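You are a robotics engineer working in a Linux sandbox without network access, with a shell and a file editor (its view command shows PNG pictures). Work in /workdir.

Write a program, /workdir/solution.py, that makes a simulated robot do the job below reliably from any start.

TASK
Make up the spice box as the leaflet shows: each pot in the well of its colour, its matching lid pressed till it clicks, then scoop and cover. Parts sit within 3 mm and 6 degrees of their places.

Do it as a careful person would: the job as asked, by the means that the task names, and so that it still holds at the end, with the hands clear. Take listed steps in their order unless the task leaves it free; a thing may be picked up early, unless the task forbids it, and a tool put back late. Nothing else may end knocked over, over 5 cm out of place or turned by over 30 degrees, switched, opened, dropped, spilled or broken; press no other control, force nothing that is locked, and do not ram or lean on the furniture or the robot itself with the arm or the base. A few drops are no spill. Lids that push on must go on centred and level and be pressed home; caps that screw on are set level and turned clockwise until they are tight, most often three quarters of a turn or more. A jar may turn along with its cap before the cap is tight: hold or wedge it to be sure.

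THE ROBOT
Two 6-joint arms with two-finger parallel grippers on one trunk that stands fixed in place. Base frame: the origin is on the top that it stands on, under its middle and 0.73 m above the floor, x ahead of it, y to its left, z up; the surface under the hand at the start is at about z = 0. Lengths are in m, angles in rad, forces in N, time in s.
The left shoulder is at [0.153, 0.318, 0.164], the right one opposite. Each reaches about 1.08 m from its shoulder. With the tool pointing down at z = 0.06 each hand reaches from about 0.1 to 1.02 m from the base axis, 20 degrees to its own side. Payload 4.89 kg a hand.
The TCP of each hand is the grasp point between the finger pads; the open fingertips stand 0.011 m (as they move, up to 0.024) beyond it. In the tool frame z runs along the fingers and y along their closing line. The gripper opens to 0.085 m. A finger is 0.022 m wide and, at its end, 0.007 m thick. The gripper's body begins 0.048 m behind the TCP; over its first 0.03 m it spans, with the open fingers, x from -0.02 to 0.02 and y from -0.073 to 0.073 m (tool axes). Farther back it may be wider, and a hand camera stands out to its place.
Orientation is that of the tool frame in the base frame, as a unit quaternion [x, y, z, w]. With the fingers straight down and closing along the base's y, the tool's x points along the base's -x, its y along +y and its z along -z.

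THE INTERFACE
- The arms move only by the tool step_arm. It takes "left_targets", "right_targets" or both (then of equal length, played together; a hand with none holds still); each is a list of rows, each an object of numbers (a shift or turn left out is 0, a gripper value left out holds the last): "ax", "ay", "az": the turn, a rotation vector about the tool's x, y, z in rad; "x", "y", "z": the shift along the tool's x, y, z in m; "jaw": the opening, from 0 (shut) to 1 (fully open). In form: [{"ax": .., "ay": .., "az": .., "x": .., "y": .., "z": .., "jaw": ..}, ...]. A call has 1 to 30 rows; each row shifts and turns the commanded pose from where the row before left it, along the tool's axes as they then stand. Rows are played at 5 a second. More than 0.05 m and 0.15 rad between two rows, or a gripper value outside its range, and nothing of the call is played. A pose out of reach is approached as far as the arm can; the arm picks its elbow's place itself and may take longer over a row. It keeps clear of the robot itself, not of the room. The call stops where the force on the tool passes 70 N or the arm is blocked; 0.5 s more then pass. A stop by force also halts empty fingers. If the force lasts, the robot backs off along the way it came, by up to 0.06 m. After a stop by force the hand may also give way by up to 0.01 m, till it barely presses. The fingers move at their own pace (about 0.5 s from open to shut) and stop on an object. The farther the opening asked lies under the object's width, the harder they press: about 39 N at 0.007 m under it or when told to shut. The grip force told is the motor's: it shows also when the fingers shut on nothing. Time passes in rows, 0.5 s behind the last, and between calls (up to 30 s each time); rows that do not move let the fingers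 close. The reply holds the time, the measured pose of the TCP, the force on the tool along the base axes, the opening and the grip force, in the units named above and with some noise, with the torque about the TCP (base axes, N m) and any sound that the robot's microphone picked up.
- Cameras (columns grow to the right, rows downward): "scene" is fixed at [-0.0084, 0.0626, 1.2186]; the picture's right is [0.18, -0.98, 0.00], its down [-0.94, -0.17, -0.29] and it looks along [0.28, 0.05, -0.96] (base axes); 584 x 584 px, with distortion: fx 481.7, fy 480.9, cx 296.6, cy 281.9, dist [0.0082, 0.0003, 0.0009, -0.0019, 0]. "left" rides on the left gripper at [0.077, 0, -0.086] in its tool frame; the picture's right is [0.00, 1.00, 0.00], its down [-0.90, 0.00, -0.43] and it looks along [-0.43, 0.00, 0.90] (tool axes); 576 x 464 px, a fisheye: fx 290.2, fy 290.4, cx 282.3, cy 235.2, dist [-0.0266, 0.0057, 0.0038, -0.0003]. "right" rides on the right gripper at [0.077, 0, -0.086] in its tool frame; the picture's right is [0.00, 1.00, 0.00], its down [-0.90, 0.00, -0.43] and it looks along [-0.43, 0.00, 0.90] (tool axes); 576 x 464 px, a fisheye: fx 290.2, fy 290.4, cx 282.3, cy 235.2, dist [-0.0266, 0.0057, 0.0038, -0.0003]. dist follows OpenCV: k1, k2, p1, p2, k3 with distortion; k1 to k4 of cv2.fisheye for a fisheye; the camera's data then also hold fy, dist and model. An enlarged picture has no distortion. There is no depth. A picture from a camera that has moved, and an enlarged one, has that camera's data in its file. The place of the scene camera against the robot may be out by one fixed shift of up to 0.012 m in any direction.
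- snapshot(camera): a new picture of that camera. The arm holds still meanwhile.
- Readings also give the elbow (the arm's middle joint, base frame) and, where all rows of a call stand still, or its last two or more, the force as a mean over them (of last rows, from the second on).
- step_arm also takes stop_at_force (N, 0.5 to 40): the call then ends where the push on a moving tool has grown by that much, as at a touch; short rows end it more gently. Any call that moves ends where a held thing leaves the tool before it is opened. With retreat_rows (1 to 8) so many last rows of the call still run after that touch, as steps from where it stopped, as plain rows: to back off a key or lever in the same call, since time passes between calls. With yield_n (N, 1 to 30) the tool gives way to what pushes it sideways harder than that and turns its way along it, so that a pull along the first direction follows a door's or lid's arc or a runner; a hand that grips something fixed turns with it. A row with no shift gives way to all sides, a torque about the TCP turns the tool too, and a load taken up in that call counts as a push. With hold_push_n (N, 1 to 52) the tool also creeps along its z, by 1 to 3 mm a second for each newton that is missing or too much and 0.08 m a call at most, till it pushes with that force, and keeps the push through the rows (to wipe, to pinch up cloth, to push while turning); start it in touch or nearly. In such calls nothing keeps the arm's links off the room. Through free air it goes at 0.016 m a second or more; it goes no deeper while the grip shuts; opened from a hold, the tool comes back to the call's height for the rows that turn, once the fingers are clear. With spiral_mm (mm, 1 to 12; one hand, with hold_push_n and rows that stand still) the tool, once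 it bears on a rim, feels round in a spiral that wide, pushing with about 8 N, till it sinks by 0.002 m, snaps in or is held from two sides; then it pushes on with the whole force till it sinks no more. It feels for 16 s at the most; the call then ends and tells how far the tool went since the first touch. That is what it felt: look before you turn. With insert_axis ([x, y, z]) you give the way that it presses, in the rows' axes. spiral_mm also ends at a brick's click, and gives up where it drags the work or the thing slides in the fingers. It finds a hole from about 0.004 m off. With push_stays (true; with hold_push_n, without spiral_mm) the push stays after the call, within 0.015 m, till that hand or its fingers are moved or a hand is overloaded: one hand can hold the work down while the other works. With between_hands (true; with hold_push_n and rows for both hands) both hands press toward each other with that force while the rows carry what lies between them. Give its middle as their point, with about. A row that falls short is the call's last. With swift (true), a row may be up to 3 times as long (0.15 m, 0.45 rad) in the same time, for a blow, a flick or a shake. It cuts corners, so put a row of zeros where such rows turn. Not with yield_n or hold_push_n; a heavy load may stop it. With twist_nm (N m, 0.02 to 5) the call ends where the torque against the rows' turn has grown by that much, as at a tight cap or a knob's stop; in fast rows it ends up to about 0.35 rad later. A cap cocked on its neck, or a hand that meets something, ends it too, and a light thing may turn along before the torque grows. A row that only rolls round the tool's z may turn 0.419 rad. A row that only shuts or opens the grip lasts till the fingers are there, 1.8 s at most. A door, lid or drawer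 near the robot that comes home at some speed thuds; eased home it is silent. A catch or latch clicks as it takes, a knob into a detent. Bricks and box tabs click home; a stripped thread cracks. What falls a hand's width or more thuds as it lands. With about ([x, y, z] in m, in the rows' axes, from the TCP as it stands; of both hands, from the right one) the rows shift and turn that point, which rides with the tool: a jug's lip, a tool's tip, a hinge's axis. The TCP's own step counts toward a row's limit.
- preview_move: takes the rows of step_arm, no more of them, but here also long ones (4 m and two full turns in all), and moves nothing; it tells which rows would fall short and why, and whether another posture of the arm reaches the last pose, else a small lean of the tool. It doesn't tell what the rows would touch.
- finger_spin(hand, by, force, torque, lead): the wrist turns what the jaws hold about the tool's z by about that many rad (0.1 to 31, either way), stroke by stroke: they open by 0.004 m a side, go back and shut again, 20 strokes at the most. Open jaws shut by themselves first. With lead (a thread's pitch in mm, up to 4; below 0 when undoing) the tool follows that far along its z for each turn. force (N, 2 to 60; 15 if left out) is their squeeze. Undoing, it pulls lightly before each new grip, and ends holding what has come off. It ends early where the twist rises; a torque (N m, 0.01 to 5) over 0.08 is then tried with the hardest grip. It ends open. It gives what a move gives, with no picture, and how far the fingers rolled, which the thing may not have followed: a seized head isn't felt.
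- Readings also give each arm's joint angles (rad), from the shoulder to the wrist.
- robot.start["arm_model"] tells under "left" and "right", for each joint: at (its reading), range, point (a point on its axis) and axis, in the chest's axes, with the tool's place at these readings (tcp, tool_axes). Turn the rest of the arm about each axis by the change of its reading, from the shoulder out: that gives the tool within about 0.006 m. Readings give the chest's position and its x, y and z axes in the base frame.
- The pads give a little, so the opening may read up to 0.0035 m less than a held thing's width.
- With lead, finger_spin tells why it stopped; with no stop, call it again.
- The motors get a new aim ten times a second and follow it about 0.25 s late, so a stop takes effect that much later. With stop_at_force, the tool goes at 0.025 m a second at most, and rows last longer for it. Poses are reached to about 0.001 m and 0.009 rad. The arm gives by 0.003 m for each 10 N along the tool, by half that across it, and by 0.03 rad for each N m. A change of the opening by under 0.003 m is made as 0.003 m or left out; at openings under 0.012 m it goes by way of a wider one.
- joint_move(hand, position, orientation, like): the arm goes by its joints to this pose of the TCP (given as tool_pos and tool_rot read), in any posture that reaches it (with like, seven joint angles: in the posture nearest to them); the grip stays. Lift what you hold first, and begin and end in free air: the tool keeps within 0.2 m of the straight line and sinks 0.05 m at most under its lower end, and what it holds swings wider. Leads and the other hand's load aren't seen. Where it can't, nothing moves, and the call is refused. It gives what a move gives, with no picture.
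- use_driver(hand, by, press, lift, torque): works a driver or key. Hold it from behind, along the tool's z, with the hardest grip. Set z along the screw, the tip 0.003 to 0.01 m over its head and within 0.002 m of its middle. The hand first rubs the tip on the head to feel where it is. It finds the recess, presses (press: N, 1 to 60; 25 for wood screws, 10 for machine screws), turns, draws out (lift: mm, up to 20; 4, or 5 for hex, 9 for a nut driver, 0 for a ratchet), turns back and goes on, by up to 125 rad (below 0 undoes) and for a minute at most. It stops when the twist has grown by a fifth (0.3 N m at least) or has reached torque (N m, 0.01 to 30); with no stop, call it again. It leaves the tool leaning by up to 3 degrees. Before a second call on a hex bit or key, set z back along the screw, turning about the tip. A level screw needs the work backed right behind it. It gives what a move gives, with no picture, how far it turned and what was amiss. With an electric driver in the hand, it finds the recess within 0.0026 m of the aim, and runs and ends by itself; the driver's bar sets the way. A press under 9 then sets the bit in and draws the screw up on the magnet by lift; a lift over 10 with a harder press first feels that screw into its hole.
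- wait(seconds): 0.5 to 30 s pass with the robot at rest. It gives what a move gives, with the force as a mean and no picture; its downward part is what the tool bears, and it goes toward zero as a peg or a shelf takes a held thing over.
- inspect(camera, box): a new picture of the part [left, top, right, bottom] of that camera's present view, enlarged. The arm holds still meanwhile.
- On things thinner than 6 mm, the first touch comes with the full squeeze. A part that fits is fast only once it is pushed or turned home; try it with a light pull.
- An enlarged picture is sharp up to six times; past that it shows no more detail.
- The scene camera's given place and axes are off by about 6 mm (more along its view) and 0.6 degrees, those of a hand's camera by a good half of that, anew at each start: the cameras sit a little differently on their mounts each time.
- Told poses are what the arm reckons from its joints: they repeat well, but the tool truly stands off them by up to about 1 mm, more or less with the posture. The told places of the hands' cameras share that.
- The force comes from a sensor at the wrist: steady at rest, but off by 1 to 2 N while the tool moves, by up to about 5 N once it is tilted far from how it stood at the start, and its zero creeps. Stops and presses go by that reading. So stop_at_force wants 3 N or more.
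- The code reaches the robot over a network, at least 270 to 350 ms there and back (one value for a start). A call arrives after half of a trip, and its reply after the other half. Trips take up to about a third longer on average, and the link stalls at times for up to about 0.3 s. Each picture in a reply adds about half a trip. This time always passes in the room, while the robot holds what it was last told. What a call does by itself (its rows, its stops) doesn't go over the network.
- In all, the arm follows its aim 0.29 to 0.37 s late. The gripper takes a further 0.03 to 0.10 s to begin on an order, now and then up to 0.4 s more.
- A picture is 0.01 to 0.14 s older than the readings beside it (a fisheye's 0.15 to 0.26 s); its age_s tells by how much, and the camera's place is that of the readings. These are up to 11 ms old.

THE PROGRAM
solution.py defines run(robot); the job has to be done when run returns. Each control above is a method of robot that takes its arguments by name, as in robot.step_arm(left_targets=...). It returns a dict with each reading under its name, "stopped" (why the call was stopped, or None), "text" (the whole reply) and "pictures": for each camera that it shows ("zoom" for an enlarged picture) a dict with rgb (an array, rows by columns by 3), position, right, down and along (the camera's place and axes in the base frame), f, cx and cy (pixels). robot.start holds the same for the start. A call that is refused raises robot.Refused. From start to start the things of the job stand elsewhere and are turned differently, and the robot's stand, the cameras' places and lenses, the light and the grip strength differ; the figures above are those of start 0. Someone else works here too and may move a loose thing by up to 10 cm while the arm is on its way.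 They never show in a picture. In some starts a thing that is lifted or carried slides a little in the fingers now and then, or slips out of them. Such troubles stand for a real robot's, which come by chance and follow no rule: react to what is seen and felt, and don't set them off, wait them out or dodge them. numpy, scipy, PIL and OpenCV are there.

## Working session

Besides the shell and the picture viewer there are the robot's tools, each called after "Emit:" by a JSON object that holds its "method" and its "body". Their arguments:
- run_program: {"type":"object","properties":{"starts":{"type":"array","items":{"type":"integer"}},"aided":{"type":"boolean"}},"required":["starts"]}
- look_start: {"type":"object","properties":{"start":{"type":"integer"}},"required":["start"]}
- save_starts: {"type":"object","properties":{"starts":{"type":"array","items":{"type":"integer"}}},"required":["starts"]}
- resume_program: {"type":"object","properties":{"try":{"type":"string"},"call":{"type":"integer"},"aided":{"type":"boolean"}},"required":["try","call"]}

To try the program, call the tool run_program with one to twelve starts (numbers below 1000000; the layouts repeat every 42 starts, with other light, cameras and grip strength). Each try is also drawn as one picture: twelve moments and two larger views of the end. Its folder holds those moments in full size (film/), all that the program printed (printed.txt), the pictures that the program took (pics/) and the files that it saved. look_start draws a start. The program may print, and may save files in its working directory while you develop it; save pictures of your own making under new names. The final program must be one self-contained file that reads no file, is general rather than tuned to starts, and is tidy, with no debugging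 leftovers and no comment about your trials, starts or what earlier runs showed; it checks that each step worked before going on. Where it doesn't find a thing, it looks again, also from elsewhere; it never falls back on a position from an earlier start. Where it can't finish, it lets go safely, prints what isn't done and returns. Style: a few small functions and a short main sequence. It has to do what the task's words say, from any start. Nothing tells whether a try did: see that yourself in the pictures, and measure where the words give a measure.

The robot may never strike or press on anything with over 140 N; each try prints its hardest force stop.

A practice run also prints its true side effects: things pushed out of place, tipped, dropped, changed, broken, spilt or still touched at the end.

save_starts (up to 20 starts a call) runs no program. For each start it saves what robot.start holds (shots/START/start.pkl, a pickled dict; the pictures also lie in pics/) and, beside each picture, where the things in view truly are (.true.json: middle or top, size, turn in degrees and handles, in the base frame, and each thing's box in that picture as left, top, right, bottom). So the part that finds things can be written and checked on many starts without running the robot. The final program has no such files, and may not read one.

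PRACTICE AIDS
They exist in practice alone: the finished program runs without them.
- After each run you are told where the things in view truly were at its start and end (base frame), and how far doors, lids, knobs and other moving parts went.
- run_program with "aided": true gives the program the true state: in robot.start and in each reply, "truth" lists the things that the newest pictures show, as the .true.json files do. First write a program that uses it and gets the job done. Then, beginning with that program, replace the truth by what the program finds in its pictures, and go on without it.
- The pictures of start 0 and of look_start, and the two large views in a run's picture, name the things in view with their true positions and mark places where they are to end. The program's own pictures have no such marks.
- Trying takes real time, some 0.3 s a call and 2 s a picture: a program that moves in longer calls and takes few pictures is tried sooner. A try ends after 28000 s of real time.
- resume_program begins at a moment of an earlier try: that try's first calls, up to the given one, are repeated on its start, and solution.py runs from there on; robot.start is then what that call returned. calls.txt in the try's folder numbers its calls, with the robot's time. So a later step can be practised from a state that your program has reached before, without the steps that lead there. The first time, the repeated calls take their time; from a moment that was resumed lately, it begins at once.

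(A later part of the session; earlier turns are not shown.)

View /workdir/v/a.png

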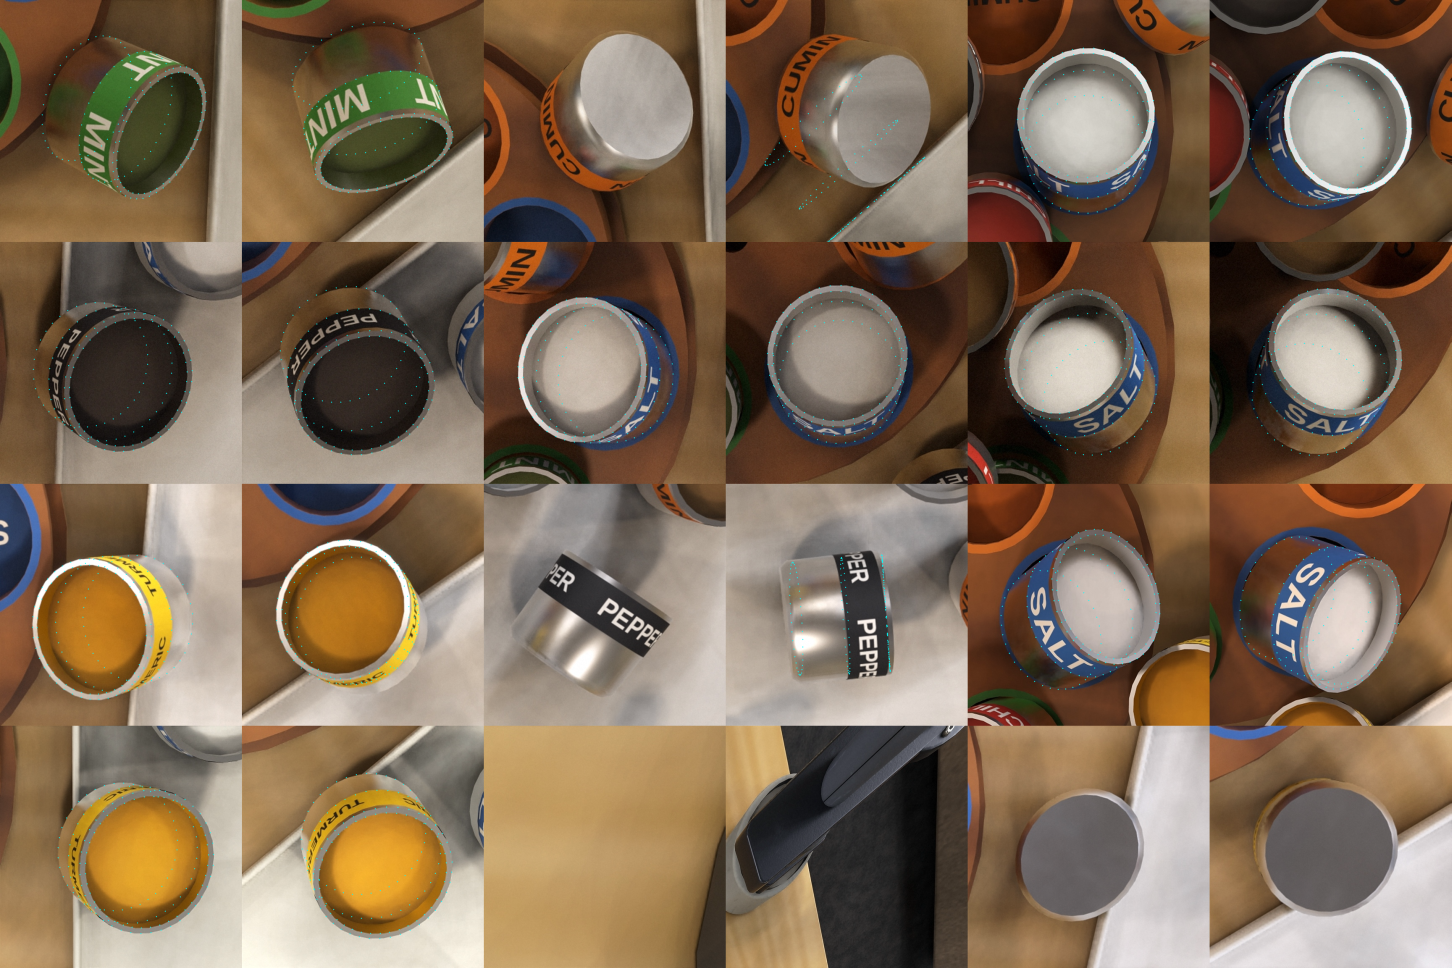

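```bash
cd /workdir && ls && wc -l src/*.py && cat src/a_vision.py src/b_hand.py
```

```text
ba.py
ba2.py
ba3.py
ba4.py
cal0.pkl
cal010.pkl
col.pkl
col2.pkl
colours.py
env.py
ev.py
geo.py
held.py
lg.py
lib0.py
lib1.py
mk.sh
ml.py
mont.py
pics
runs
shots
solution.py
src
src_v1
start0
sub.py
t1.py
t10.py
t11.py
t12.py
t13.py
t14.py
t15.py
t16.py
t17.py
t18.py
t19.py
t2.py
t20.py
t21.py
t22.py
t23.py
t24.py
t3.py
t4.py
t5.py
t6.py
t7.py
t8.py
t9.py
tab.py
v
  176 src/a_vision.py
  156 src/b_hand.py
  205 src/c_parts.py
  239 src/d_job.py
   38 src/debug.py
   20 src/x_inject.py
   10 src/x_press.py
   14 src/x_survey.py
  858 total
"""Make up the spice box: six pots, their lids, the scoop and the cover, in the leaflet's order.

Every part is round, so each is found by matching its circles to the edges in an enlarged hand
camera picture. Both cameras are first calibrated on the rings of the box's base.
"""
from dataclasses import dataclass
from itertools import product

import cv2
import numpy as np
from scipy.ndimage import maximum_filter
from scipy.optimize import least_squares, linear_sum_assignment, minimize
from scipy.spatial.transform import Rotation as Rot

MM = 0.001
X, Y, UP = np.eye(3)
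LEVEL = Rot.identity()
DOWN = Rot.from_quat([0, 1, 0, 0])
OPEN = 0.085        # the gripper's widest opening
CRUISE = 0.135      # height of the TCP at which empty fingers clear every part
NEAREST = 0.27      # how close a wrist can come to its arm's foot in any pose


def unit(v):
    return v / np.linalg.norm(v, axis=-1, keepdims=True)


def heading(angle):
    return np.stack([np.cos(angle), np.sin(angle), np.zeros_like(angle)], -1)


def spin(angle):
    return Rot.from_rotvec(UP * angle)


def span(v):
    """The length of v as seen from above."""
    return np.hypot(v[..., 0], v[..., 1])


def circle(radius, height, side=False, count=40):
    """Rows of point, tangent and outward normal (zero unless on a side wall); sizes in mm."""
    out = heading(np.linspace(0, 2 * np.pi, count, endpoint=False))
    return np.stack([(out * radius + UP * height) * MM, np.cross(UP, out), out * side], 1)


def shifted(outline, by):
    return outline + np.outer([1, 0, 0], by)


def tint(rgb):
    """Two measures of hue and one of brightness, weighted so that shade counts little."""
    r, g, b = np.add(rgb, 1.0).T
    total = r + g + b
    return np.stack([(r - g) / total, (g - b) / total, 0.08 * np.log(total)], -1)


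def fingertip(gap):
    """How far the fingertips stand beyond the TCP at this opening."""
    return np.sqrt(0.0575 ** 2 - (gap / 2 - 0.0055) ** 2) - 0.033


def finger_boxes(gap):
    """Corners of the boxes that make up the two fingers, in the tool frame."""
    tip, pad = fingertip(gap), gap / 2
    boxes = [(0.0115, (pad, pad + 0.008), (tip - 0.038, tip)),
             (0.0140, (pad + 0.005, pad + 0.016), (tip - 0.040, tip - 0.013)),
             (0.0200, (pad + 0.002, pad + 0.030), (-0.048, tip - 0.034)),
             (0.0200, (0.0, 0.073), (-0.060, -0.045))]
    return np.array([list(product((-x, x), np.multiply(y, s), z)) for x, y, z in boxes for s in (1, -1)])


class View:
    """An enlarged picture of a hand camera, with its corrected pose and its edges."""

    def __init__(self, picture, mount, fingers):
        self.rgb, self.f = picture["rgb"], picture["f"]
        self.centre = np.array([picture["cx"], picture["cy"]])
        self.told = (np.array(picture["position"]),
                     Rot.from_matrix(np.transpose([picture[k] for k in ("right", "down", "along")])))
        self.origin, self.axes = self.pose(mount)
        self.open = np.ones(self.rgb.shape[:2], np.float32)
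        for box in fingers:
            cv2.fillConvexPoly(self.open, cv2.convexHull(self.pixels(box).round().astype(np.int32)), 0)
        self.edges = self.find_edges()
        self.blurred = {}

    def pose(self, mount):
        origin, rot = self.told
        return origin + rot.apply(mount[:3]), (rot * Rot.from_rotvec(mount[3:])).as_matrix()

    def pixels(self, points):
        q = (points - self.origin) @ self.axes
        return self.f * q[..., :2] / np.maximum(q[..., 2:], MM) + self.centre

    def find_edges(self):
        """Thin edges as (cos, sin) of twice their direction, so that polarity does not count."""
        image = cv2.GaussianBlur(np.sqrt(self.rgb.astype(np.float32) + 10), (0, 0), 1.2)
        gx, gy = cv2.Sobel(image, -1, 1, 0), cv2.Sobel(image, -1, 0, 1)
        twice = np.arctan2((2 * gx * gy).sum(2), (gx * gx - gy * gy).sum(2))
        size = np.sqrt((gx * gx + gy * gy).sum(2))
        nx, ny = np.cos(twice / 2), np.sin(twice / 2)
        v, u = np.indices(size.shape, np.float32)
        ridge = np.all([size >= cv2.remap(size, u + s * nx, v + s * ny, cv2.INTER_LINEAR) for s in (1, -1)], 0)
        weight = ridge * self.open * np.clip(size / np.median(size) / 2 - 1, 0, 1)
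        return np.dstack([-weight * np.cos(twice), -weight * np.sin(twice)]).astype(np.float32)

    def sample(self, image, pixels):
        flat = pixels.reshape(-1, pixels.shape[-2], 2).astype(np.float32)
        return cv2.remap(image, flat, None, cv2.INTER_LINEAR).reshape(*pixels.shape[:-1], -1)

    def support(self, outline, places, rot, blur):
        """The share of the visible outline that lies on edges (to within blur), for each place."""
        places = np.atleast_2d(places)
        sigma = max(1.0, round(2 * blur * self.f / np.linalg.norm(places.mean(0) - self.origin)) / 2)
        if sigma not in self.blurred:
            field = cv2.GaussianBlur(self.edges, (0, 0), sigma) * (sigma * np.sqrt(2 * np.pi))
            self.blurred[sigma] = np.dstack([field, self.open]).astype(np.float32)
        points, tangents, normals = np.moveaxis(outline @ rot.as_matrix().T, 1, 0)
        shares = []
        for chunk in np.array_split(places, len(places) // 2000 + 1):
            world = chunk[:, None] + points
            at = self.pixels(world)
            du, dv = np.moveaxis(unit(self.pixels(world + tangents * MM) - at + 1e-9), -1, 0)
            a, b, seen = np.moveaxis(self.sample(self.blurred[sigma], at), -1, 0)
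            faces = ((self.origin - world) * normals).sum(-1) >= 0
            hit = faces * (a * (du * du - dv * dv) + b * 2 * du * dv)
            shares.append(hit.sum(1) / np.maximum((faces * seen).sum(1), 0.5 * faces.sum(1) + 1))
        return np.concatenate(shares)

    def fit(self, outline, place, rot=LEVEL, shifts=(X, Y), turns=(), blurs=(1.5, 0.7, 0.3)):
        """Move the outline along the given shifts and turns until it lies best on the edges."""
        n, pivot = len(shifts), rot.apply(outline[:, 0].mean(0))

        def moved(x):
            turn = Rot.from_rotvec(x[n:] @ np.reshape(turns, (-1, 3)) * MM)
            return place + x[:n] @ np.array(shifts) * MM + pivot - turn.apply(pivot), turn * rot

        x = np.zeros(n + len(turns))
        for blur in blurs:
            best = minimize(lambda x: 1e-4 * x @ x - self.support(outline, *moved(x), blur * MM)[0], x,
                            method="Nelder-Mead",
                            options=dict(initial_simplex=x + blur * np.eye(len(x) + 1, len(x)),
                                         xatol=0.05 * blur, fatol=1e-3))
            x = best.x
        return (*moved(x), self.support(outline, *moved(x), blurs[-1] * MM)[0])

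    def scan(self, outline, middle, reach, count, step=0.003, rot=LEVEL):
        """The likeliest places for an outline, near the middle and at its height."""
        ticks = np.arange(-reach, reach, step)
        grid = middle + ticks[:, None, None] * X + ticks[None, :, None] * Y
        shares = self.support(outline, grid.reshape(-1, 3), rot, 0.7 * step).reshape(grid.shape[:2])
        peaks = shares == maximum_filter(shares, 7)
        return grid[peaks][np.argsort(-shares[peaks])[:count]]

    def locate(self, outline, near, rots=(LEVEL,), turns=()):
        """Find an outline within a centimetre or so of a place, at whatever distance it stands."""
        coarse, fine = (np.array(list(product(t, t))) @ self.axes.T[:2] * MM
                        for t in (np.arange(-12, 12.1, 1.5), np.arange(-1.2, 1.3, 0.4)))
        ray = near + rots[0].apply(outline[:, 0].mean(0)) - self.origin
        seeds = []
        for rot in rots:
            layers = np.multiply.outer(np.arange(0.88, 1.11, 0.012), ray + coarse)
            layers += self.origin - rot.apply(outline[:, 0].mean(0))
            shares = self.support(outline, layers.reshape(-1, 3), rot, 0.8 * MM).reshape(len(layers), -1)
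            places = np.vstack([layer[best] + fine for layer, best in zip(layers, shares.argmax(1))])
            shares = self.support(outline, places, rot, 0.4 * MM)
            seeds.append((shares.max(), places[shares.argmax()], rot))
        shifts = (*self.axes.T[:2], 3 * unit(ray))
        return max((self.fit(outline, place, rot, shifts, turns, (0.5, 0.3))
                    for _, place, rot in sorted(seeds, key=lambda seed: -seed[0])[:3]), key=lambda fit: fit[2])

    def colour_gaps(self, points, colours):
        """How far the colour at these points is from each of the given ones."""
        seen = np.median(self.sample(self.rgb, self.pixels(points)), 0)
        return np.linalg.norm(tint(colours) - tint(seen), axis=1)


class Trouble(Exception):
    """A step did not work and has to be tried afresh."""


def tool(yaw, lean=0.0):
    """Fingers down and the camera looking along yaw; lean tips the wrist over that way."""
    return Rot.from_euler("yz", [lean, yaw]) * DOWN


def row(start, start_rot, end, end_rot):
    values = [*start_rot.inv().apply(end - start), *(start_rot.inv() * end_rot).as_rotvec()]
    return dict(zip(("x", "y", "z", "ax", "ay", "az"), map(float, values)))


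def pose_numbers(pos, rot):
    return np.r_[pos, (rot * DOWN.inv()).as_euler("xyz")]


class Hand:
    """One arm with its gripper and camera."""

    def __init__(self, robot, side):
        self.robot, self.side = robot, side
        self.foot = np.array(robot.start["arm_model"][side]["point"][0]) * [1, 1, 0]
        self.heard, self.awkward = "", []
        self.read(robot.start)
        self.aim = self.rot
        self.held, self.offset, self.tilt, self.lean = None, np.zeros(3), LEVEL, 0.0
        self.mount = np.zeros(6)
        self.lens = robot.start["pictures"][side]
        self.lens_at = self.rot.inv().apply(self.lens["position"] - self.pos)
        self.lens_axes = self.rot.inv().apply([self.lens[k] for k in ("right", "down", "along")])

    def read(self, reply):
        self.pos = np.array(reply[self.side + "_tool_pos"])
        self.rot = Rot.from_quat(reply[self.side + "_tool_rot"])
        self.gap, self.stopped = reply[self.side + "_finger_gap"], reply["stopped"]
        self.heard += reply.get("heard") or ""

    def play(self, rows, **options):
        for first in range(0, len(rows), 30):
            self.read(self.robot.step_arm(**{self.side + "_targets": rows[first:first + 30]}, **options))
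            if self.stopped:
                break
        if (self.aim.inv() * self.rot).magnitude() > 0.025:
            self.aim = self.rot
        if self.held and self.gap < self.held.kind.width - 0.006:
            lost, self.held = self.held, None
            lost.place = self.carried() * [1, 1, 0]
            raise Trouble(f"the {lost} has left the fingers")

    def carried(self):
        """Where the foot of the held part is."""
        return self.pos + self.rot.apply(self.offset)

    def bearing(self, place):
        return np.arctan2(place[1] - self.foot[1], place[0] - self.foot[0])

    def wrist(self, pos, rot):
        """Where the wrist would be, seen from above and from the arm's foot."""
        return (pos - rot.apply(UP * 0.242) - self.foot) * [1, 1, 0]

    def rows_between(self, start, end, count):
        """Rows that ease from pose to pose, never the back way round, with the wrist clear of the foot."""
        shares = (1 - np.cos(np.linspace(0, np.pi, count + 1))) / 2
        poses, nearest = [start], min(NEAREST, span(self.wrist(*start)), span(self.wrist(*end)))
        for share in shares[1:-1]:
            state = (1 - share) * pose_numbers(*start) + share * pose_numbers(*end)
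            rot = Rot.from_euler("xyz", state[3:]) * DOWN
            wrist = self.wrist(state[:3], rot)
            poses.append((state[:3] + unit(wrist) * max(nearest - span(wrist), 0), rot))
        return [row(*a, *b) for a, b in zip(poses, [*poses[1:], end])]

    def can_follow(self, poses):
        poses = [(self.pos, self.aim), *poses]
        rows = [r for a, b in zip(poses, poses[1:]) for r in self.rows_between(a, b, 10)]
        return "fall short" not in self.robot.preview_move(**{self.side + "_targets": rows})["text"]

    def move(self, pos, rot=None, gap=None):
        """Go to a pose through free air, starting and ending gently."""
        rot = self.aim if rot is None else rot
        change = pose_numbers(pos, rot) - pose_numbers(self.pos, self.aim)
        pace = 0.018 if self.held else 0.026
        count = int(max(np.linalg.norm(change[:3]) / pace, np.linalg.norm(change[3:]) / 0.085)) + 2
        rows = self.rows_between((self.pos, self.aim), (pos, rot), count)
        if gap is not None:
            rows[0]["jaw"] = gap / OPEN
        self.aim = rot
        self.play(rows)
        if not self.stopped and 0.004 < np.linalg.norm(self.pos - pos) < 0.03:
            self.play([row(self.pos, rot, pos, rot)])
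        if self.stopped or np.linalg.norm(self.pos - pos) > 0.008:
            self.give_up(pos, rot)

    def give_up(self, pos, rot):
        """Note a pose that was not reached, so that another is chosen next time."""
        self.awkward.append((pos, rot))
        raise Trouble(f"the {self.side} hand did not get through")

    def rise(self, height=CRUISE):
        if self.pos[2] < height - 0.005:
            self.move(np.r_[self.pos[:2], height])

    def rest(self):
        home = self.foot + [0.31, 0, 0.26]
        if np.linalg.norm(self.pos - home) > 0.01:
            self.rise(CRUISE + 0.03)
            self.move(home, tool(0), OPEN)

    def settle(self, target, point=(0, 0, 0)):
        """Nudge the tool until a point that rides with it stands at the target."""
        for _ in range(4):
            error = target - self.pos - self.rot.apply(point)
            if np.linalg.norm(error * [1, 1, 0.3]) < 0.35 * MM:
                break
            self.play([row(np.zeros(3), self.aim, 0.8 * error, self.aim)])

    def feel(self, shift, step=0.002, force=4.0):
        """Move straight and slowly; True if the way was free, False if something was touched."""
        count = int(np.linalg.norm(shift) / step) + 1
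        self.play([row(np.zeros(3), self.aim, shift / count, self.aim)] * count, stop_at_force=force)
        return not self.stopped

    def jaw(self, gap):
        self.play([{"jaw": float(np.clip(gap / OPEN, 0, 1))}])

    def let_go(self):
        width, self.held = self.held.kind.width, None
        self.jaw(width + 0.010)
        self.rise(max(CRUISE, self.pos[2] + 0.04))

    def facing(self, place, distance, rot):
        """Where the TCP must be for the camera to look at a place from this far off."""
        return place - rot.apply(self.lens_axes[2] * distance + self.lens_at)

    def look(self, place, radius, at_held=False):
        """An enlarged picture of what lies within the radius of a place."""
        ray = self.lens_axes @ (self.rot.inv().apply(place - self.pos) - self.lens_at)
        off_axis = np.arctan2(np.hypot(*ray[:2]), ray[2])
        middle = self.lens["f"] * off_axis * unit(ray[:2] + 1e-9) + [self.lens["cx"], self.lens["cy"]]
        half = min(self.lens["f"] * np.arctan(radius / np.linalg.norm(ray)), 190)
        middle = np.clip(middle, half, np.array(self.lens["rgb"].shape[1::-1]) - half)
        box = [int(v) for v in (*(middle - half), *(middle + half))]
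        picture = self.robot.inspect(camera=self.side, box=box)["pictures"]["zoom"]
        hidden = list(self.pos + finger_boxes(self.gap) @ self.rot.as_matrix().T)
        if self.held and self.held.kind is not COVER and not at_held:
            hidden.append(self.carried() + self.held.kind.outline[:, 0])
        return View(picture, self.mount, hidden)

    def overlook(self, spot, yaw=0.0):
        """Bring the camera high over a spot."""
        out = (spot + 0.02 * heading(yaw) - self.foot) * [1, 1, 0]
        self.rise()
        self.move(self.foot + unit(out) * max(span(out), 0.28) + UP * 0.28, tool(yaw), OPEN)
```

```bash
cd /workdir && cat src/c_parts.py
```

```text
# Spices in the leaflet's order, with the colour of their lid and well and of the spice itself.
SPICES = ("mint", "turmeric", "chilli", "pepper", "cumin", "salt")
PAINTS = ((68, 116, 50), (192, 146, 32), (158, 47, 36), (40, 37, 35), (200, 104, 34), (48, 76, 123))
POWDERS = ((65, 67, 34), (150, 96, 22), (113, 34, 26), (57, 49, 42), (91, 64, 35), (180, 172, 158))

DECK = 0.026
WELLS = 0.0669 * heading(np.radians(np.arange(0, 360, 60.0)))
RING = np.vstack([circle(26.7, 26), circle(30.4, 26)])
DISC = np.vstack([circle(100.8, 26, count=120), circle(106.8, 8, count=60), circle(6.7, 26, count=12)])
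TIPS = [Rot.from_rotvec(heading(way) * tip) for tip in np.radians(np.arange(0, 91, 15))
        for way in np.linspace(0, 2 * np.pi, int(1 + 20 * np.sin(tip)), endpoint=False)]
EMPTY_BASE = np.vstack([DISC, *(shifted(RING, well) for well in WELLS)])


@dataclass(eq=False)
class Kind:
    """The shape of a part, with heights from its foot, and how it is handled."""
    name: str
    outline: np.ndarray
    bulk: tuple             # radius and height of the cylinders that it fills
    width: float            # between the pads
    grip: float             # height of the fingertips
    mouth: np.ndarray       # outline of what takes it
    brim: float             # height of that mouth above the table
    seat: float             # height of its foot in the box
    colours: tuple = ()
    patch: tuple = ()       # radius and height in mm where its colour shows

    @property
    def radius(self):
        return max(radius for radius, _ in self.bulk)

    @property
    def height(self):
        return max(height for _, height in self.bulk)

    @property
    def turns(self):
        return X / self.radius, Y / self.radius


POT = Kind("pot", np.vstack([circle(25.9, 40), circle(23.8, 40), circle(26.1, 22.2, True), circle(25.6, 0.3, True)]),
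           ((0.026, 0.040),), 0.052, 0.026, RING, DECK, 0.008, POWDERS, (9, 32.6))
LID = Kind("lid", np.vstack([circle(25.9, 9.2), circle(9, 22.4, count=24), circle(7, 24.3, count=24),
                             circle(25.8, 5.9, True)]),
           ((0.026, 0.009), (0.009, 0.0243)), 0.018, 0.011, shifted(POT.outline[:80], UP * POT.seat), 0.048, 0.042,
           PAINTS, (20, 9.2))
SCOOP = Kind("scoop", np.vstack([circle(11, 59.8), circle(7.9, 59.8), circle(11, 37.5, True),
                                 circle(5.5, 0.7, True, 20)]),
             ((0.011, 0.060),), 0.022, 0.042, circle(6.7, 26), DECK, 0.008)
COVER = Kind("cover", np.vstack([circle(12, 91), circle(14.9, 87), circle(11, 67.2, True),
                                 circle(101.6, 67, count=60), circle(104.6, 67, count=60)]),
             ((0.107, 0.067), (0.015, 0.091)), 0.030, 0.074, DISC, DECK, 0.008)


@dataclass(eq=False)
class Part:
    kind: Kind
    spice: str = ""
    place: np.ndarray = None    # the middle of its foot
    seated: bool = False
    done: bool = False

    def __str__(self):
        return f"{self.spice} {self.kind.name}".strip()


def spice_of(view, kind, place, rot=LEVEL):
    if not kind.colours:
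        return ""
    return SPICES[view.colour_gaps(place + rot.apply(circle(*kind.patch)[:, 0]), kind.colours).argmin()]


def examine(hand, kind, guess):
    """Look closely for an upright part about here; gives how well it fits, its place and its spice."""
    view = hand.look(guess + UP * kind.height / 2, max(kind.radius, kind.height / 2) + 0.015)
    place, _, share = view.locate(kind.outline, guess)
    note("examine", kind.name, place, share)
    return share * (-0.006 < place[2] < 0.06), place, spice_of(view, kind, place)


def hand_points(gap):
    """Points all over the fingers and the camera, in the tool frame."""
    camera = list(product((0.0, 0.1), (-0.035, 0.035), (-0.15, -0.07)))
    wrist = list(product((-0.038, 0.038), (-0.038, 0.038), (-0.15, -0.078)))
    grid = np.array(list(product(np.linspace(0, 1, 5), repeat=3)))
    return np.vstack([np.min(box, 0) + grid * np.ptp(box, 0) for box in (*finger_boxes(gap), camera, wrist)])


def grasp_pose(kind, place, yaw, lean):
    """The tool's pose for holding a part, with the lower corner of the fingertips at its grip height."""
    rot, off = tool(yaw, lean), 0.012 * np.sin(lean)
    return place + UP * (kind.grip + (0.011 - off) * np.sin(lean)) - rot.apply([-off, 0, fingertip(kind.width)]), rot


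def ranked_poses(hand, kind, place, gap, leans, others):
    """Yaws and leans for holding a part at this place, the roomiest and plainest first."""
    points, ranked = hand_points(gap), []
    for turn, lean in product(np.radians(np.arange(-90, 91, 7.5)), leans):
        yaw = hand.bearing(place) + turn
        pos, rot = grasp_pose(kind, place, yaw, lean)
        world = pos + rot.apply(points)
        room = min([0.012] + [np.maximum(span(world - at) - radius, world[:, 2] - at[2] - height).min()
                              for at, bulk in others for radius, height in bulk])
        wrist = span(hand.wrist(pos, rot))
        strain = 0.02 * lean + 0.001 * abs(turn) + 0.05 * wrist * (lean > 0) + 0.3 * max(NEAREST - wrist, 0)
        strain += 0.02 * sum(span(pos - at) < 0.06 and (rot * bad.inv()).magnitude() < 0.5 for at, bad in hand.awkward)
        if room > 0.001 and wrist > NEAREST - 0.02 and abs(yaw) < 3.0:
            ranked.append((room - strain, yaw, lean))
    return [entry[1:] for entry in sorted(ranked, reverse=True)]


def likely_places(patches, kind, floors, count):
    """Where pictures of patches of the table suggest parts of this kind, standing at any of these heights."""
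    fits = [view.fit(kind.outline, guess, blurs=(1.5, 0.7)) for (view, middle, reach), floor in product(patches, floors)
            for guess in view.scan(kind.outline, middle + UP * floor, reach, count)]
    places = []
    for place, _, share in sorted(fits, key=lambda fit: -fit[2]):
        if share > 0.33 and all(span(place - other) > 0.02 for other in places):
            places.append(place)
    return places[:count]


def tipped_poses(patches, part):
    """Places and orientations in which these pictures suggest that a fallen part lies."""
    kind, seeds = part.kind, []
    for (view, middle, reach), rot in product(patches, TIPS):
        start = middle + UP * 0.04 - rot.apply(UP * kind.height / 2)
        seeds += [(view.support(kind.outline, place, rot, 0.002)[0], view, place, rot)
                  for place in view.scan(kind.outline[::2], start, reach, 4, 0.004, rot)
                  if spice_of(view, kind, place, rot) == part.spice]
    fits = [view.fit(kind.outline, place, rot, (X, Y, 4 * unit(view.origin - place)), kind.turns, (2, 1, 0.5))
            for _, view, place, rot in sorted(seeds, key=lambda seed: -seed[0])[:30]]
    return [fit[:2] for fit in sorted(fits, key=lambda fit: -fit[2])[:5]]


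def match_base(view, outline, middle, yaws):
    """Search a picture for the base; gives its place, its turn and how well it fits."""
    places = view.scan(DISC, middle, 0.22, 5, 0.004)
    shares = np.array([view.support(outline, places, spin(yaw), 0.003) for yaw in yaws])
    i, j = np.unravel_index(shares.argmax(), shares.shape)
    return view.fit(outline, places[j], spin(yaws[i]), turns=(15 * UP,), blurs=(4, 2, 1))


def find_rings(view, base, turn):
    """The middles of the six rings of the empty base, as this picture has them."""
    place, rot, share = view.fit(EMPTY_BASE, base, turn, (X, Y, unit(view.origin - base)),
                                 (15 * UP, 10 * X, 10 * Y), (5, 2.5, 1, 0.5))
    note("rings", share)
    if share < 0.55:
        raise Trouble("the base is not where it was")
    return rot.apply(UP * DECK) + [view.fit(RING, place + rot.apply(well), rot, blurs=(0.7, 0.3))[0] for well in WELLS]


def solve_mount(sights, base, turn):
    """The camera's offset and the base's place and turn that make all views of the rings agree."""
    def misses(x):
        rings, across = np.r_[x[6:8], DECK] + spin(x[8]).apply(WELLS), []
        for view, seen in sights:
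            origin, axes = view.pose(x[:6])
            across.append(np.cross((rings - origin) @ axes, unit((seen - view.origin) @ view.axes)))
        return np.r_[np.ravel(across) / (0.2 * MM), x[:6] / 0.015]

    best = least_squares(misses, np.r_[np.zeros(6), base[:2], turn.as_rotvec()[2]], loss="soft_l1", x_scale=MM)
    note("calibrate", best.x * 1e3, np.median(np.abs(best.fun)))
    if np.median(np.abs(best.fun)) > 2:
        raise Trouble("the views of the base do not agree")
    return best.x[:6], np.r_[best.x[6:8], 0], spin(best.x[8])


def measure_held(hand):
    """See how the part sits in the fingers; gives the tool's orientation that holds it level, or None."""
    kind, place = hand.held.kind, hand.carried()
    size = max(kind.radius, kind.height / 2)
    view = hand.look(place + UP * kind.height * 0.6, size + 0.012, at_held=True)
    rots = [hand.rot * Rot.from_rotvec(Y * tilt) * hand.tilt for tilt in (0, -0.1, 0.1, -0.2, 0.2, -0.3, 0.3)]
    seen, rot, share = view.locate(kind.outline, place, rots, (X / size, Y / size))
    note("held", (seen - place) * 1e3, np.degrees(rot.apply(UP)[:2]), share)
    if share < 0.55:
        return None
    hand.offset, hand.tilt = hand.rot.inv().apply(seen - hand.pos), hand.rot.inv() * rot
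    return Rot.from_rotvec(np.cross(rot.apply(UP), UP)) * hand.rot


def clicked(hand):
    return "snap" in hand.heard or "click" in hand.heard


def press(hand, lid):
    """Press on the knob with shut fingers until the lid has clicked."""
    above = np.r_[lid.place[:2], LID.seat + LID.height + fingertip(0) + 0.008]
    hand.move(np.r_[above[:2], CRUISE], tool(hand.bearing(above)), 0.0)
    hand.feel(above - hand.pos, 0.005)
    hand.settle(above)
    hand.feel(-UP * 0.012)
    for force in (35, 50):
        hand.play([{}] * 10, hold_push_n=force)
        note("press", force, hand.heard, (hand.pos - above + UP * 0.008) * 1e3)
        if clicked(hand):
            break
    hand.rise()
    if not clicked(hand):
        raise Trouble(f"the {lid} did not click")
```

```bash
cd /workdir && cat src/d_job.py src/debug.py src/x_inject.py mk.sh sub.py
```

```text
# Spots ahead of the robot and to either side that are looked over when something has to be found.
SPOTS = np.array([[0.34, 0.0, 0], [0.32, 0.28, 0], [0.32, -0.32, 0]])


class Job:
    """What is known of the box and its parts, and the steps that put them together."""

    def __init__(self, robot):
        self.hands = [Hand(robot, "right"), Hand(robot, "left")]
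        self.parts = [Part(kind, spice) for kind in (POT, LID) for spice in SPICES] + [Part(SCOOP), Part(COVER)]
        self.base, self.turn, self.wells = None, LEVEL, {"": np.zeros(3)}

    def seat(self, part):
        return self.base + self.turn.apply(self.wells[part.spice]) + UP * part.kind.seat

    def obstacles(self, but):
        found = [(self.seat(p) if p.seated else p.place, p.kind.bulk) for p in self.parts
                 if p is not but and p.place is not None]
        return [*found, (self.base, ((0.107, DECK),))]

    def hand_for(self, place):
        """The nearer hand, with the other one out of its way."""
        hand, other = sorted(self.hands, key=lambda h: span(h.foot - place))
        other.rest()
        return hand

    def find_base(self):
        for spot in SPOTS:
            hand = self.hand_for(spot)
            hand.overlook(spot)
            place, turn, share = match_base(hand.look(spot, 0.25), EMPTY_BASE, spot, np.radians(np.arange(0, 60, 3)))
            note("find_base", place, share)
            if share > 0.45:
                self.base, self.turn = place, turn
                return
        raise Trouble("the base is not to be seen")

    def calibrate(self, hand):
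        """Work out how the camera sits on the hand from four views of the wells, and name the wells."""
        self.hand_for(hand.foot)
        sights, gaps = [], 0
        for turn, lean, distance in ((-0.9, 0, 0.3), (-1.55, 0, 0.2), (-0.1, 0.45, 0.2), (1.45, 0, 0.2)):
            rot = tool(hand.bearing(self.base) - turn * np.sign(hand.foot[1]), lean)
            hand.move(hand.facing(self.base + UP * DECK, distance, rot), rot, OPEN)
            view = hand.look(self.base + UP * DECK, 0.12)
            rings = find_rings(view, self.base, self.turn)
            gaps += np.array([view.colour_gaps(at + circle(28.5, 0)[:, 0], PAINTS) for at in rings])
            sights.append((view, rings))
        hand.mount, self.base, self.turn = solve_mount(sights, self.base, self.turn)
        self.wells.update({SPICES[j]: WELLS[i] for i, j in zip(*linear_sum_assignment(gaps))})

    def prepare(self):
        self.find_base()
        for hand in self.hands:
            self.calibrate(hand)
        for spot in SPOTS[:0:-1]:
            self.survey(spot)

    def track_base(self, hand):
        """Check where the base stands now, with what is in it."""
        tops = {spice: RING for spice in SPICES}
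        tops.update({p.spice: shifted(p.kind.outline[:-40], UP * p.kind.seat) for p in self.parts if p.seated})
        outline = np.vstack([DISC, *(shifted(top, self.wells[spice]) for spice, top in tops.items())])
        place, turn, share = hand.look(self.base + UP * DECK, 0.13).fit(outline, self.base, self.turn, turns=(15 * UP,))
        note("track_base", place - self.base, share)
        moved = share < 0.22
        if moved:
            hand.rise(0.25)
            yaws = self.turn.as_rotvec()[2] + np.radians(np.arange(-30, 30, 3))
            place, turn, share = match_base(hand.look(self.base, 0.25), outline, self.base, yaws)
        if share >= 0.22:
            self.base, self.turn = place, turn
        if moved:
            raise Trouble("the base is not where it was")

    def survey(self, spot, yaw=0.0, floors=(0.004,)):
        """Note every part that stands upright around this spot."""
        hand = self.hand_for(spot)
        hand.overlook(spot, yaw)
        patches = [(spot, 0.27), *((spot + [x, y, 0], 0.14) for x, y in product((-0.1, 0.1), repeat=2))]
        patches = [(hand.look(middle, reach), middle, reach) for middle, reach in patches]
        finds = [(*examine(hand, kind, guess), kind)
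                 for kind, count in ((POT, 10), (LID, 10), (SCOOP, 3), (COVER, 1))
                 for guess in likely_places(patches, kind, floors, count)]
        taken = []
        for share, place, spice, kind in sorted(finds, key=lambda find: -find[0]):
            part = next(p for p in self.parts if p.kind is kind and p.spice == spice)
            if share > 0.6 and all(p is not part and span(p.place - place) > 0.02 for p in taken):
                part.place = place
                taken.append(part)

    def search(self, part):
        """Look for a part where it last was, then everywhere, then from another side."""
        last = [] if part.place is None else [part.place * [1, 1, 0]]
        part.place = None
        for yaw, spot in product((0.0, 0.7), [*last, *SPOTS]):
            self.survey(spot, -yaw * np.sign(spot[1]), (0.002, 0.024, 0.044))
            if part.place is not None:
                return
        raise Trouble(f"the {part} is not to be seen")

    def choose_pose(self, hand, part, place, gap, leans):
        for yaw, lean in ranked_poses(hand, part.kind, place, gap, leans, self.obstacles(part))[:12]:
            pos, rot = grasp_pose(part.kind, place, yaw, lean)
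            if hand.can_follow([(np.r_[pos[:2], CRUISE + 0.02], rot), (pos, rot)]):
                note("pose", str(part), np.degrees([yaw, lean]))
                return yaw, lean
        raise Trouble(f"there is no room to hold the {part}")

    def pick(self, part):
        """Come down on a part in two stages, looking at it before each, and grip it."""
        kind, opening = part.kind, part.kind.width + 0.016
        hand = self.hand_for(part.place)
        hand.rise()
        yaw, lean = self.choose_pose(hand, part, part.place, opening, np.radians([0, *range(10, 50, 5)]))
        pos, rot = grasp_pose(kind, part.place, yaw, lean)
        hand.move(np.r_[pos[:2], max(CRUISE, pos[2] + 0.05)], rot, OPEN)
        for above, step in ((kind.height - kind.grip + 0.008, 0.005), (0.0, 0.002)):
            share, place, spice = examine(hand, kind, part.place)
            if share < 0.6 or spice != part.spice:
                raise Trouble(f"the {part} is not where it was")
            part.place = place
            pos, rot = grasp_pose(kind, place, yaw, lean)
            hand.move(np.r_[pos[:2], hand.pos[2]], gap=opening)
            hand.feel(pos + UP * above - hand.pos, step)
            if hand.pos[2] > pos[2] + above + 0.003:
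                hand.give_up(pos, rot)
        hand.jaw(kind.width - 0.012)
        note("grip", hand.gap, hand.pos - pos)
        if abs(hand.gap - kind.width) > 0.004:
            hand.jaw(opening)
            raise Trouble(f"the {part} did not come between the fingers")
        hand.held, hand.lean = part, lean
        hand.offset, hand.tilt = hand.rot.inv().apply(part.place - hand.pos), hand.rot.inv()
        return hand

    def carry(self, hand, goal, rot):
        """Lift the held part just over what stands in the way and bring its foot over the goal."""
        track, reach = np.linspace(hand.carried(), goal, 30), hand.held.kind.radius + 0.03
        height = 0.016 + max([0.048] + [at[2] + top for at, bulk in self.obstacles(hand.held)
                                        for radius, top in bulk if span(track - at).min() < radius + reach])
        hand.rise(hand.pos[2] + height - hand.carried()[2])
        hand.move(np.r_[goal[:2], height] - rot.apply(hand.offset), rot)

    def put_back(self, hand):
        """Set the held part down where it was taken."""
        self.carry(hand, hand.held.place, tool(hand.bearing(hand.held.place), hand.lean))
        hand.feel(-UP * (hand.carried()[2] + 0.01), 0.003)
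        hand.let_go()

    def find_mouth(self, hand, part):
        """The middle of the opening that takes the part, brought down to the table."""
        self.track_base(hand)
        guess = self.seat(part) * [1, 1, 0]
        view = hand.look(guess + UP * part.kind.brim, part.kind.radius + 0.015)
        seed = view.scan(part.kind.mouth, guess, 0.004 if part.kind is LID else 0.002, 1, 0.0005)[0]
        mouth, _, share = view.fit(part.kind.mouth, seed, blurs=(0.3,))
        note("mouth", (mouth - guess) * 1e3, share)
        if share < (0.2 if part.kind is COVER else 0.5):
            raise Trouble(f"the place for the {part} is not clear")
        return mouth

    def insert(self, hand, part):
        """Bring the held part over its seat, line it up by eye and lower it until it rests."""
        kind = part.kind
        yaw, lean = self.choose_pose(hand, part, self.seat(part), kind.width + 0.010, [hand.lean])
        aside = (0.045 + 0.04 * lean) * heading(yaw) * (kind is not COVER)
        self.carry(hand, self.seat(part) + aside, tool(yaw, lean))
        mouth = self.find_mouth(hand, part)
        rot = measure_held(hand)
        if rot is None:
            self.put_back(hand)
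            raise Trouble(f"the {part} sat badly in the fingers")
        above = mouth + UP * (kind.brim + 0.005)
        hand.move(np.r_[mouth[:2], hand.carried()[2]] - rot.apply(hand.offset), rot)
        hand.heard = ""
        if hand.feel(above - hand.carried(), 0.004):
            hand.settle(above, hand.offset)
            hand.feel(-UP * (above[2] - kind.seat + 0.005), 0.0015, 5)
        note("seated", bool(hand.stopped), (hand.carried() - mouth - UP * kind.seat) * 1e3, hand.heard)
        if hand.carried()[2] > kind.seat + 0.0035 and not clicked(hand):
            raise Trouble(f"the {part} did not go in")
        part.place, part.seated = hand.carried(), True
        hand.let_go()

    def check_seated(self, hand, part):
        share, place, spice = examine(hand, part.kind, self.seat(part))
        part.seated = share > 0.5 and spice == part.spice and np.linalg.norm(place - self.seat(part)) < 0.004
        if not part.seated:
            raise Trouble(f"the {part} does not sit in its place")
        part.place = place

    def install(self, part, again):
        """Take up the work on a part wherever it stands, and finish it."""
        hand = next((h for h in self.hands if h.held), None)
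        if part.seated:
            hand = self.hand_for(part.place)
            hand.overlook(part.place)
        else:
            if hand is None and (again or part.place is None):
                self.search(part)
            hand = hand or self.pick(part)
            self.insert(hand, part)
        self.check_seated(hand, part)
        if part.kind is LID:
            press(hand, part)
        part.done = True

    def withdraw(self):
        """Put back whatever is still held and take both hands away."""
        for hand in sorted(self.hands, key=lambda h: h.held is None):
            if hand.held:
                persist(lambda again: hand.held and self.put_back(hand), 2)
            persist(lambda again: hand.held or hand.rest(), 2)


def persist(step, tries):
    """Repeat a step until it goes through; False if it never does."""
    for count in range(tries):
        try:
            step(count > 0)
            return True
        except Trouble as trouble:
            print(f"{trouble}")
    return False


def run(robot):
    job = Job(robot)
    if persist(lambda again: job.prepare(), 3):
        for part in job.parts:
            note("==", str(part))
            if not persist(lambda again: job.install(part, again), 5):
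                break
    job.withdraw()
    undone = [str(part) for part in job.parts if not part.done]
    print("Not done: " + ", ".join(undone) if undone else "The spice box is made up.")


# ---- practice harness ----
import pickle as _pk, traceback as _tb
_LOG = []; _NOTES = []; _R = [None]
_look = Hand.look
def note(*a):
    f = lambda x: ('[' + ' '.join(('%.4f' if np.abs(x).max() < 0.7 and len(x) == 3 and a[0] in ('examine', 'find_base', 'track_base', 'grip') else '%.1f') % v for v in x) + ']') if isinstance(x, np.ndarray) else ('%.3f' % x if isinstance(x, (float, np.floating)) else str(x))
    _NOTES.append(f'{_R[0].n:4d} p{len(_LOG) - 1:<3d} {_R[0].time:6.1f} ' + ' '.join(map(f, a)))
_print = print
def print(*a):
    note('PRINT', *a); _print(f'[{_R[0].n}]', *a)
class _Rb:
    def __init__(s, r): s.r = r; s.start = r.start; s.truth = None; s.time = 0; s.n = 0
    def __getattr__(s, name):
        def call(**kw):
            out = getattr(s.r, name)(**kw); s.n += 1
            if out.get('pictures'): s.truth = out.get('truth')
            s.time = out.get('time', s.time)
            if out.get('heard') and out['heard'] != 'snap': print('heard', out['heard'])
            if out.get('stopped') and 'as much as was asked' not in out['stopped']: print('stopped', out['stopped'][:150])
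            return out
        return call
def _look2(self, place, *a, **k):
    v = _look(self, place, *a, **k)
    pic = dict(rgb=cv2.imencode('.jpg', v.rgb, [cv2.IMWRITE_JPEG_QUALITY, 97])[1], f=v.f, cx=v.centre[0], cy=v.centre[1], position=v.told[0])
    pic.update(zip(('right', 'down', 'along'), v.told[1].as_matrix().T))
    _LOG.append(dict(name=_tb.extract_stack()[-2].name, side=self.side, pos=self.pos, rot=self.rot.as_quat(), gap=self.gap, mount=self.mount.copy(),
                     pic=pic, truth=self.robot.truth, place=np.array(place), held=str(self.held), call=self.robot.n))
    return v
Hand.look = _look2
_run = run
def run(robot):
    _R[0] = _Rb(robot)
    try: _run(_R[0])
    finally:
        _pk.dump(_LOG, open('log.pkl', 'wb')); open('notes.txt', 'w').write('\n'.join(_NOTES) + '\n')
        _print('calls', _R[0].n, 'pictures', len(_LOG), 'time', _R[0].time)


# ---- practice only: lets a part go in mid-carry ----
_DROP = dict(parts=set(), rng=None, lo=0.35, hi=1.0)
_carry = Job.carry
def _carry2(self, hand, goal, *a, **k):
    name = str(hand.held)
    if name not in _DROP['parts']: return _carry(self, hand, goal, *a, **k)
    _DROP['parts'].discard(name); play = hand.play; width = hand.held.kind.width
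    def play2(rows, **o):
        if sum(np.hypot(r.get('x', 0), r.get('y', 0)) for r in rows) < 0.08: return play(rows, **o)
        del hand.play
        c = np.cumsum([np.linalg.norm([r['x'], r['y'], r['z']]) for r in rows]); n = int(np.searchsorted(c, c[-1] * _DROP['rng'].uniform(_DROP['lo'], _DROP['hi'])))
        rows = [dict(r) for r in rows[:min(n + 1, 30)]]; rows[-1]['jaw'] = (width + 0.006) / OPEN
        hand.read(hand.robot.step_arm(**{hand.side + '_targets': rows})); note('INJECT', name, hand.carried())
        hand.play([{'jaw': (width - 0.012) / OPEN}])
    hand.play = play2
    try: return _carry(self, hand, goal, *a, **k)
    finally: hand.__dict__.pop('play', None)
Job.carry = _carry2
cat src/a_vision.py src/b_hand.py src/c_parts.py src/d_job.py src/debug.py > solution.py && python -c "import ast;ast.parse(open('solution.py').read())" && python -c "import solution" && echo built
def sub(f,a,b):
    s=open(f).read(); assert s.count(a)==1,(f,a,s.count(a)); open(f,'w').write(s.replace(a,b))
```

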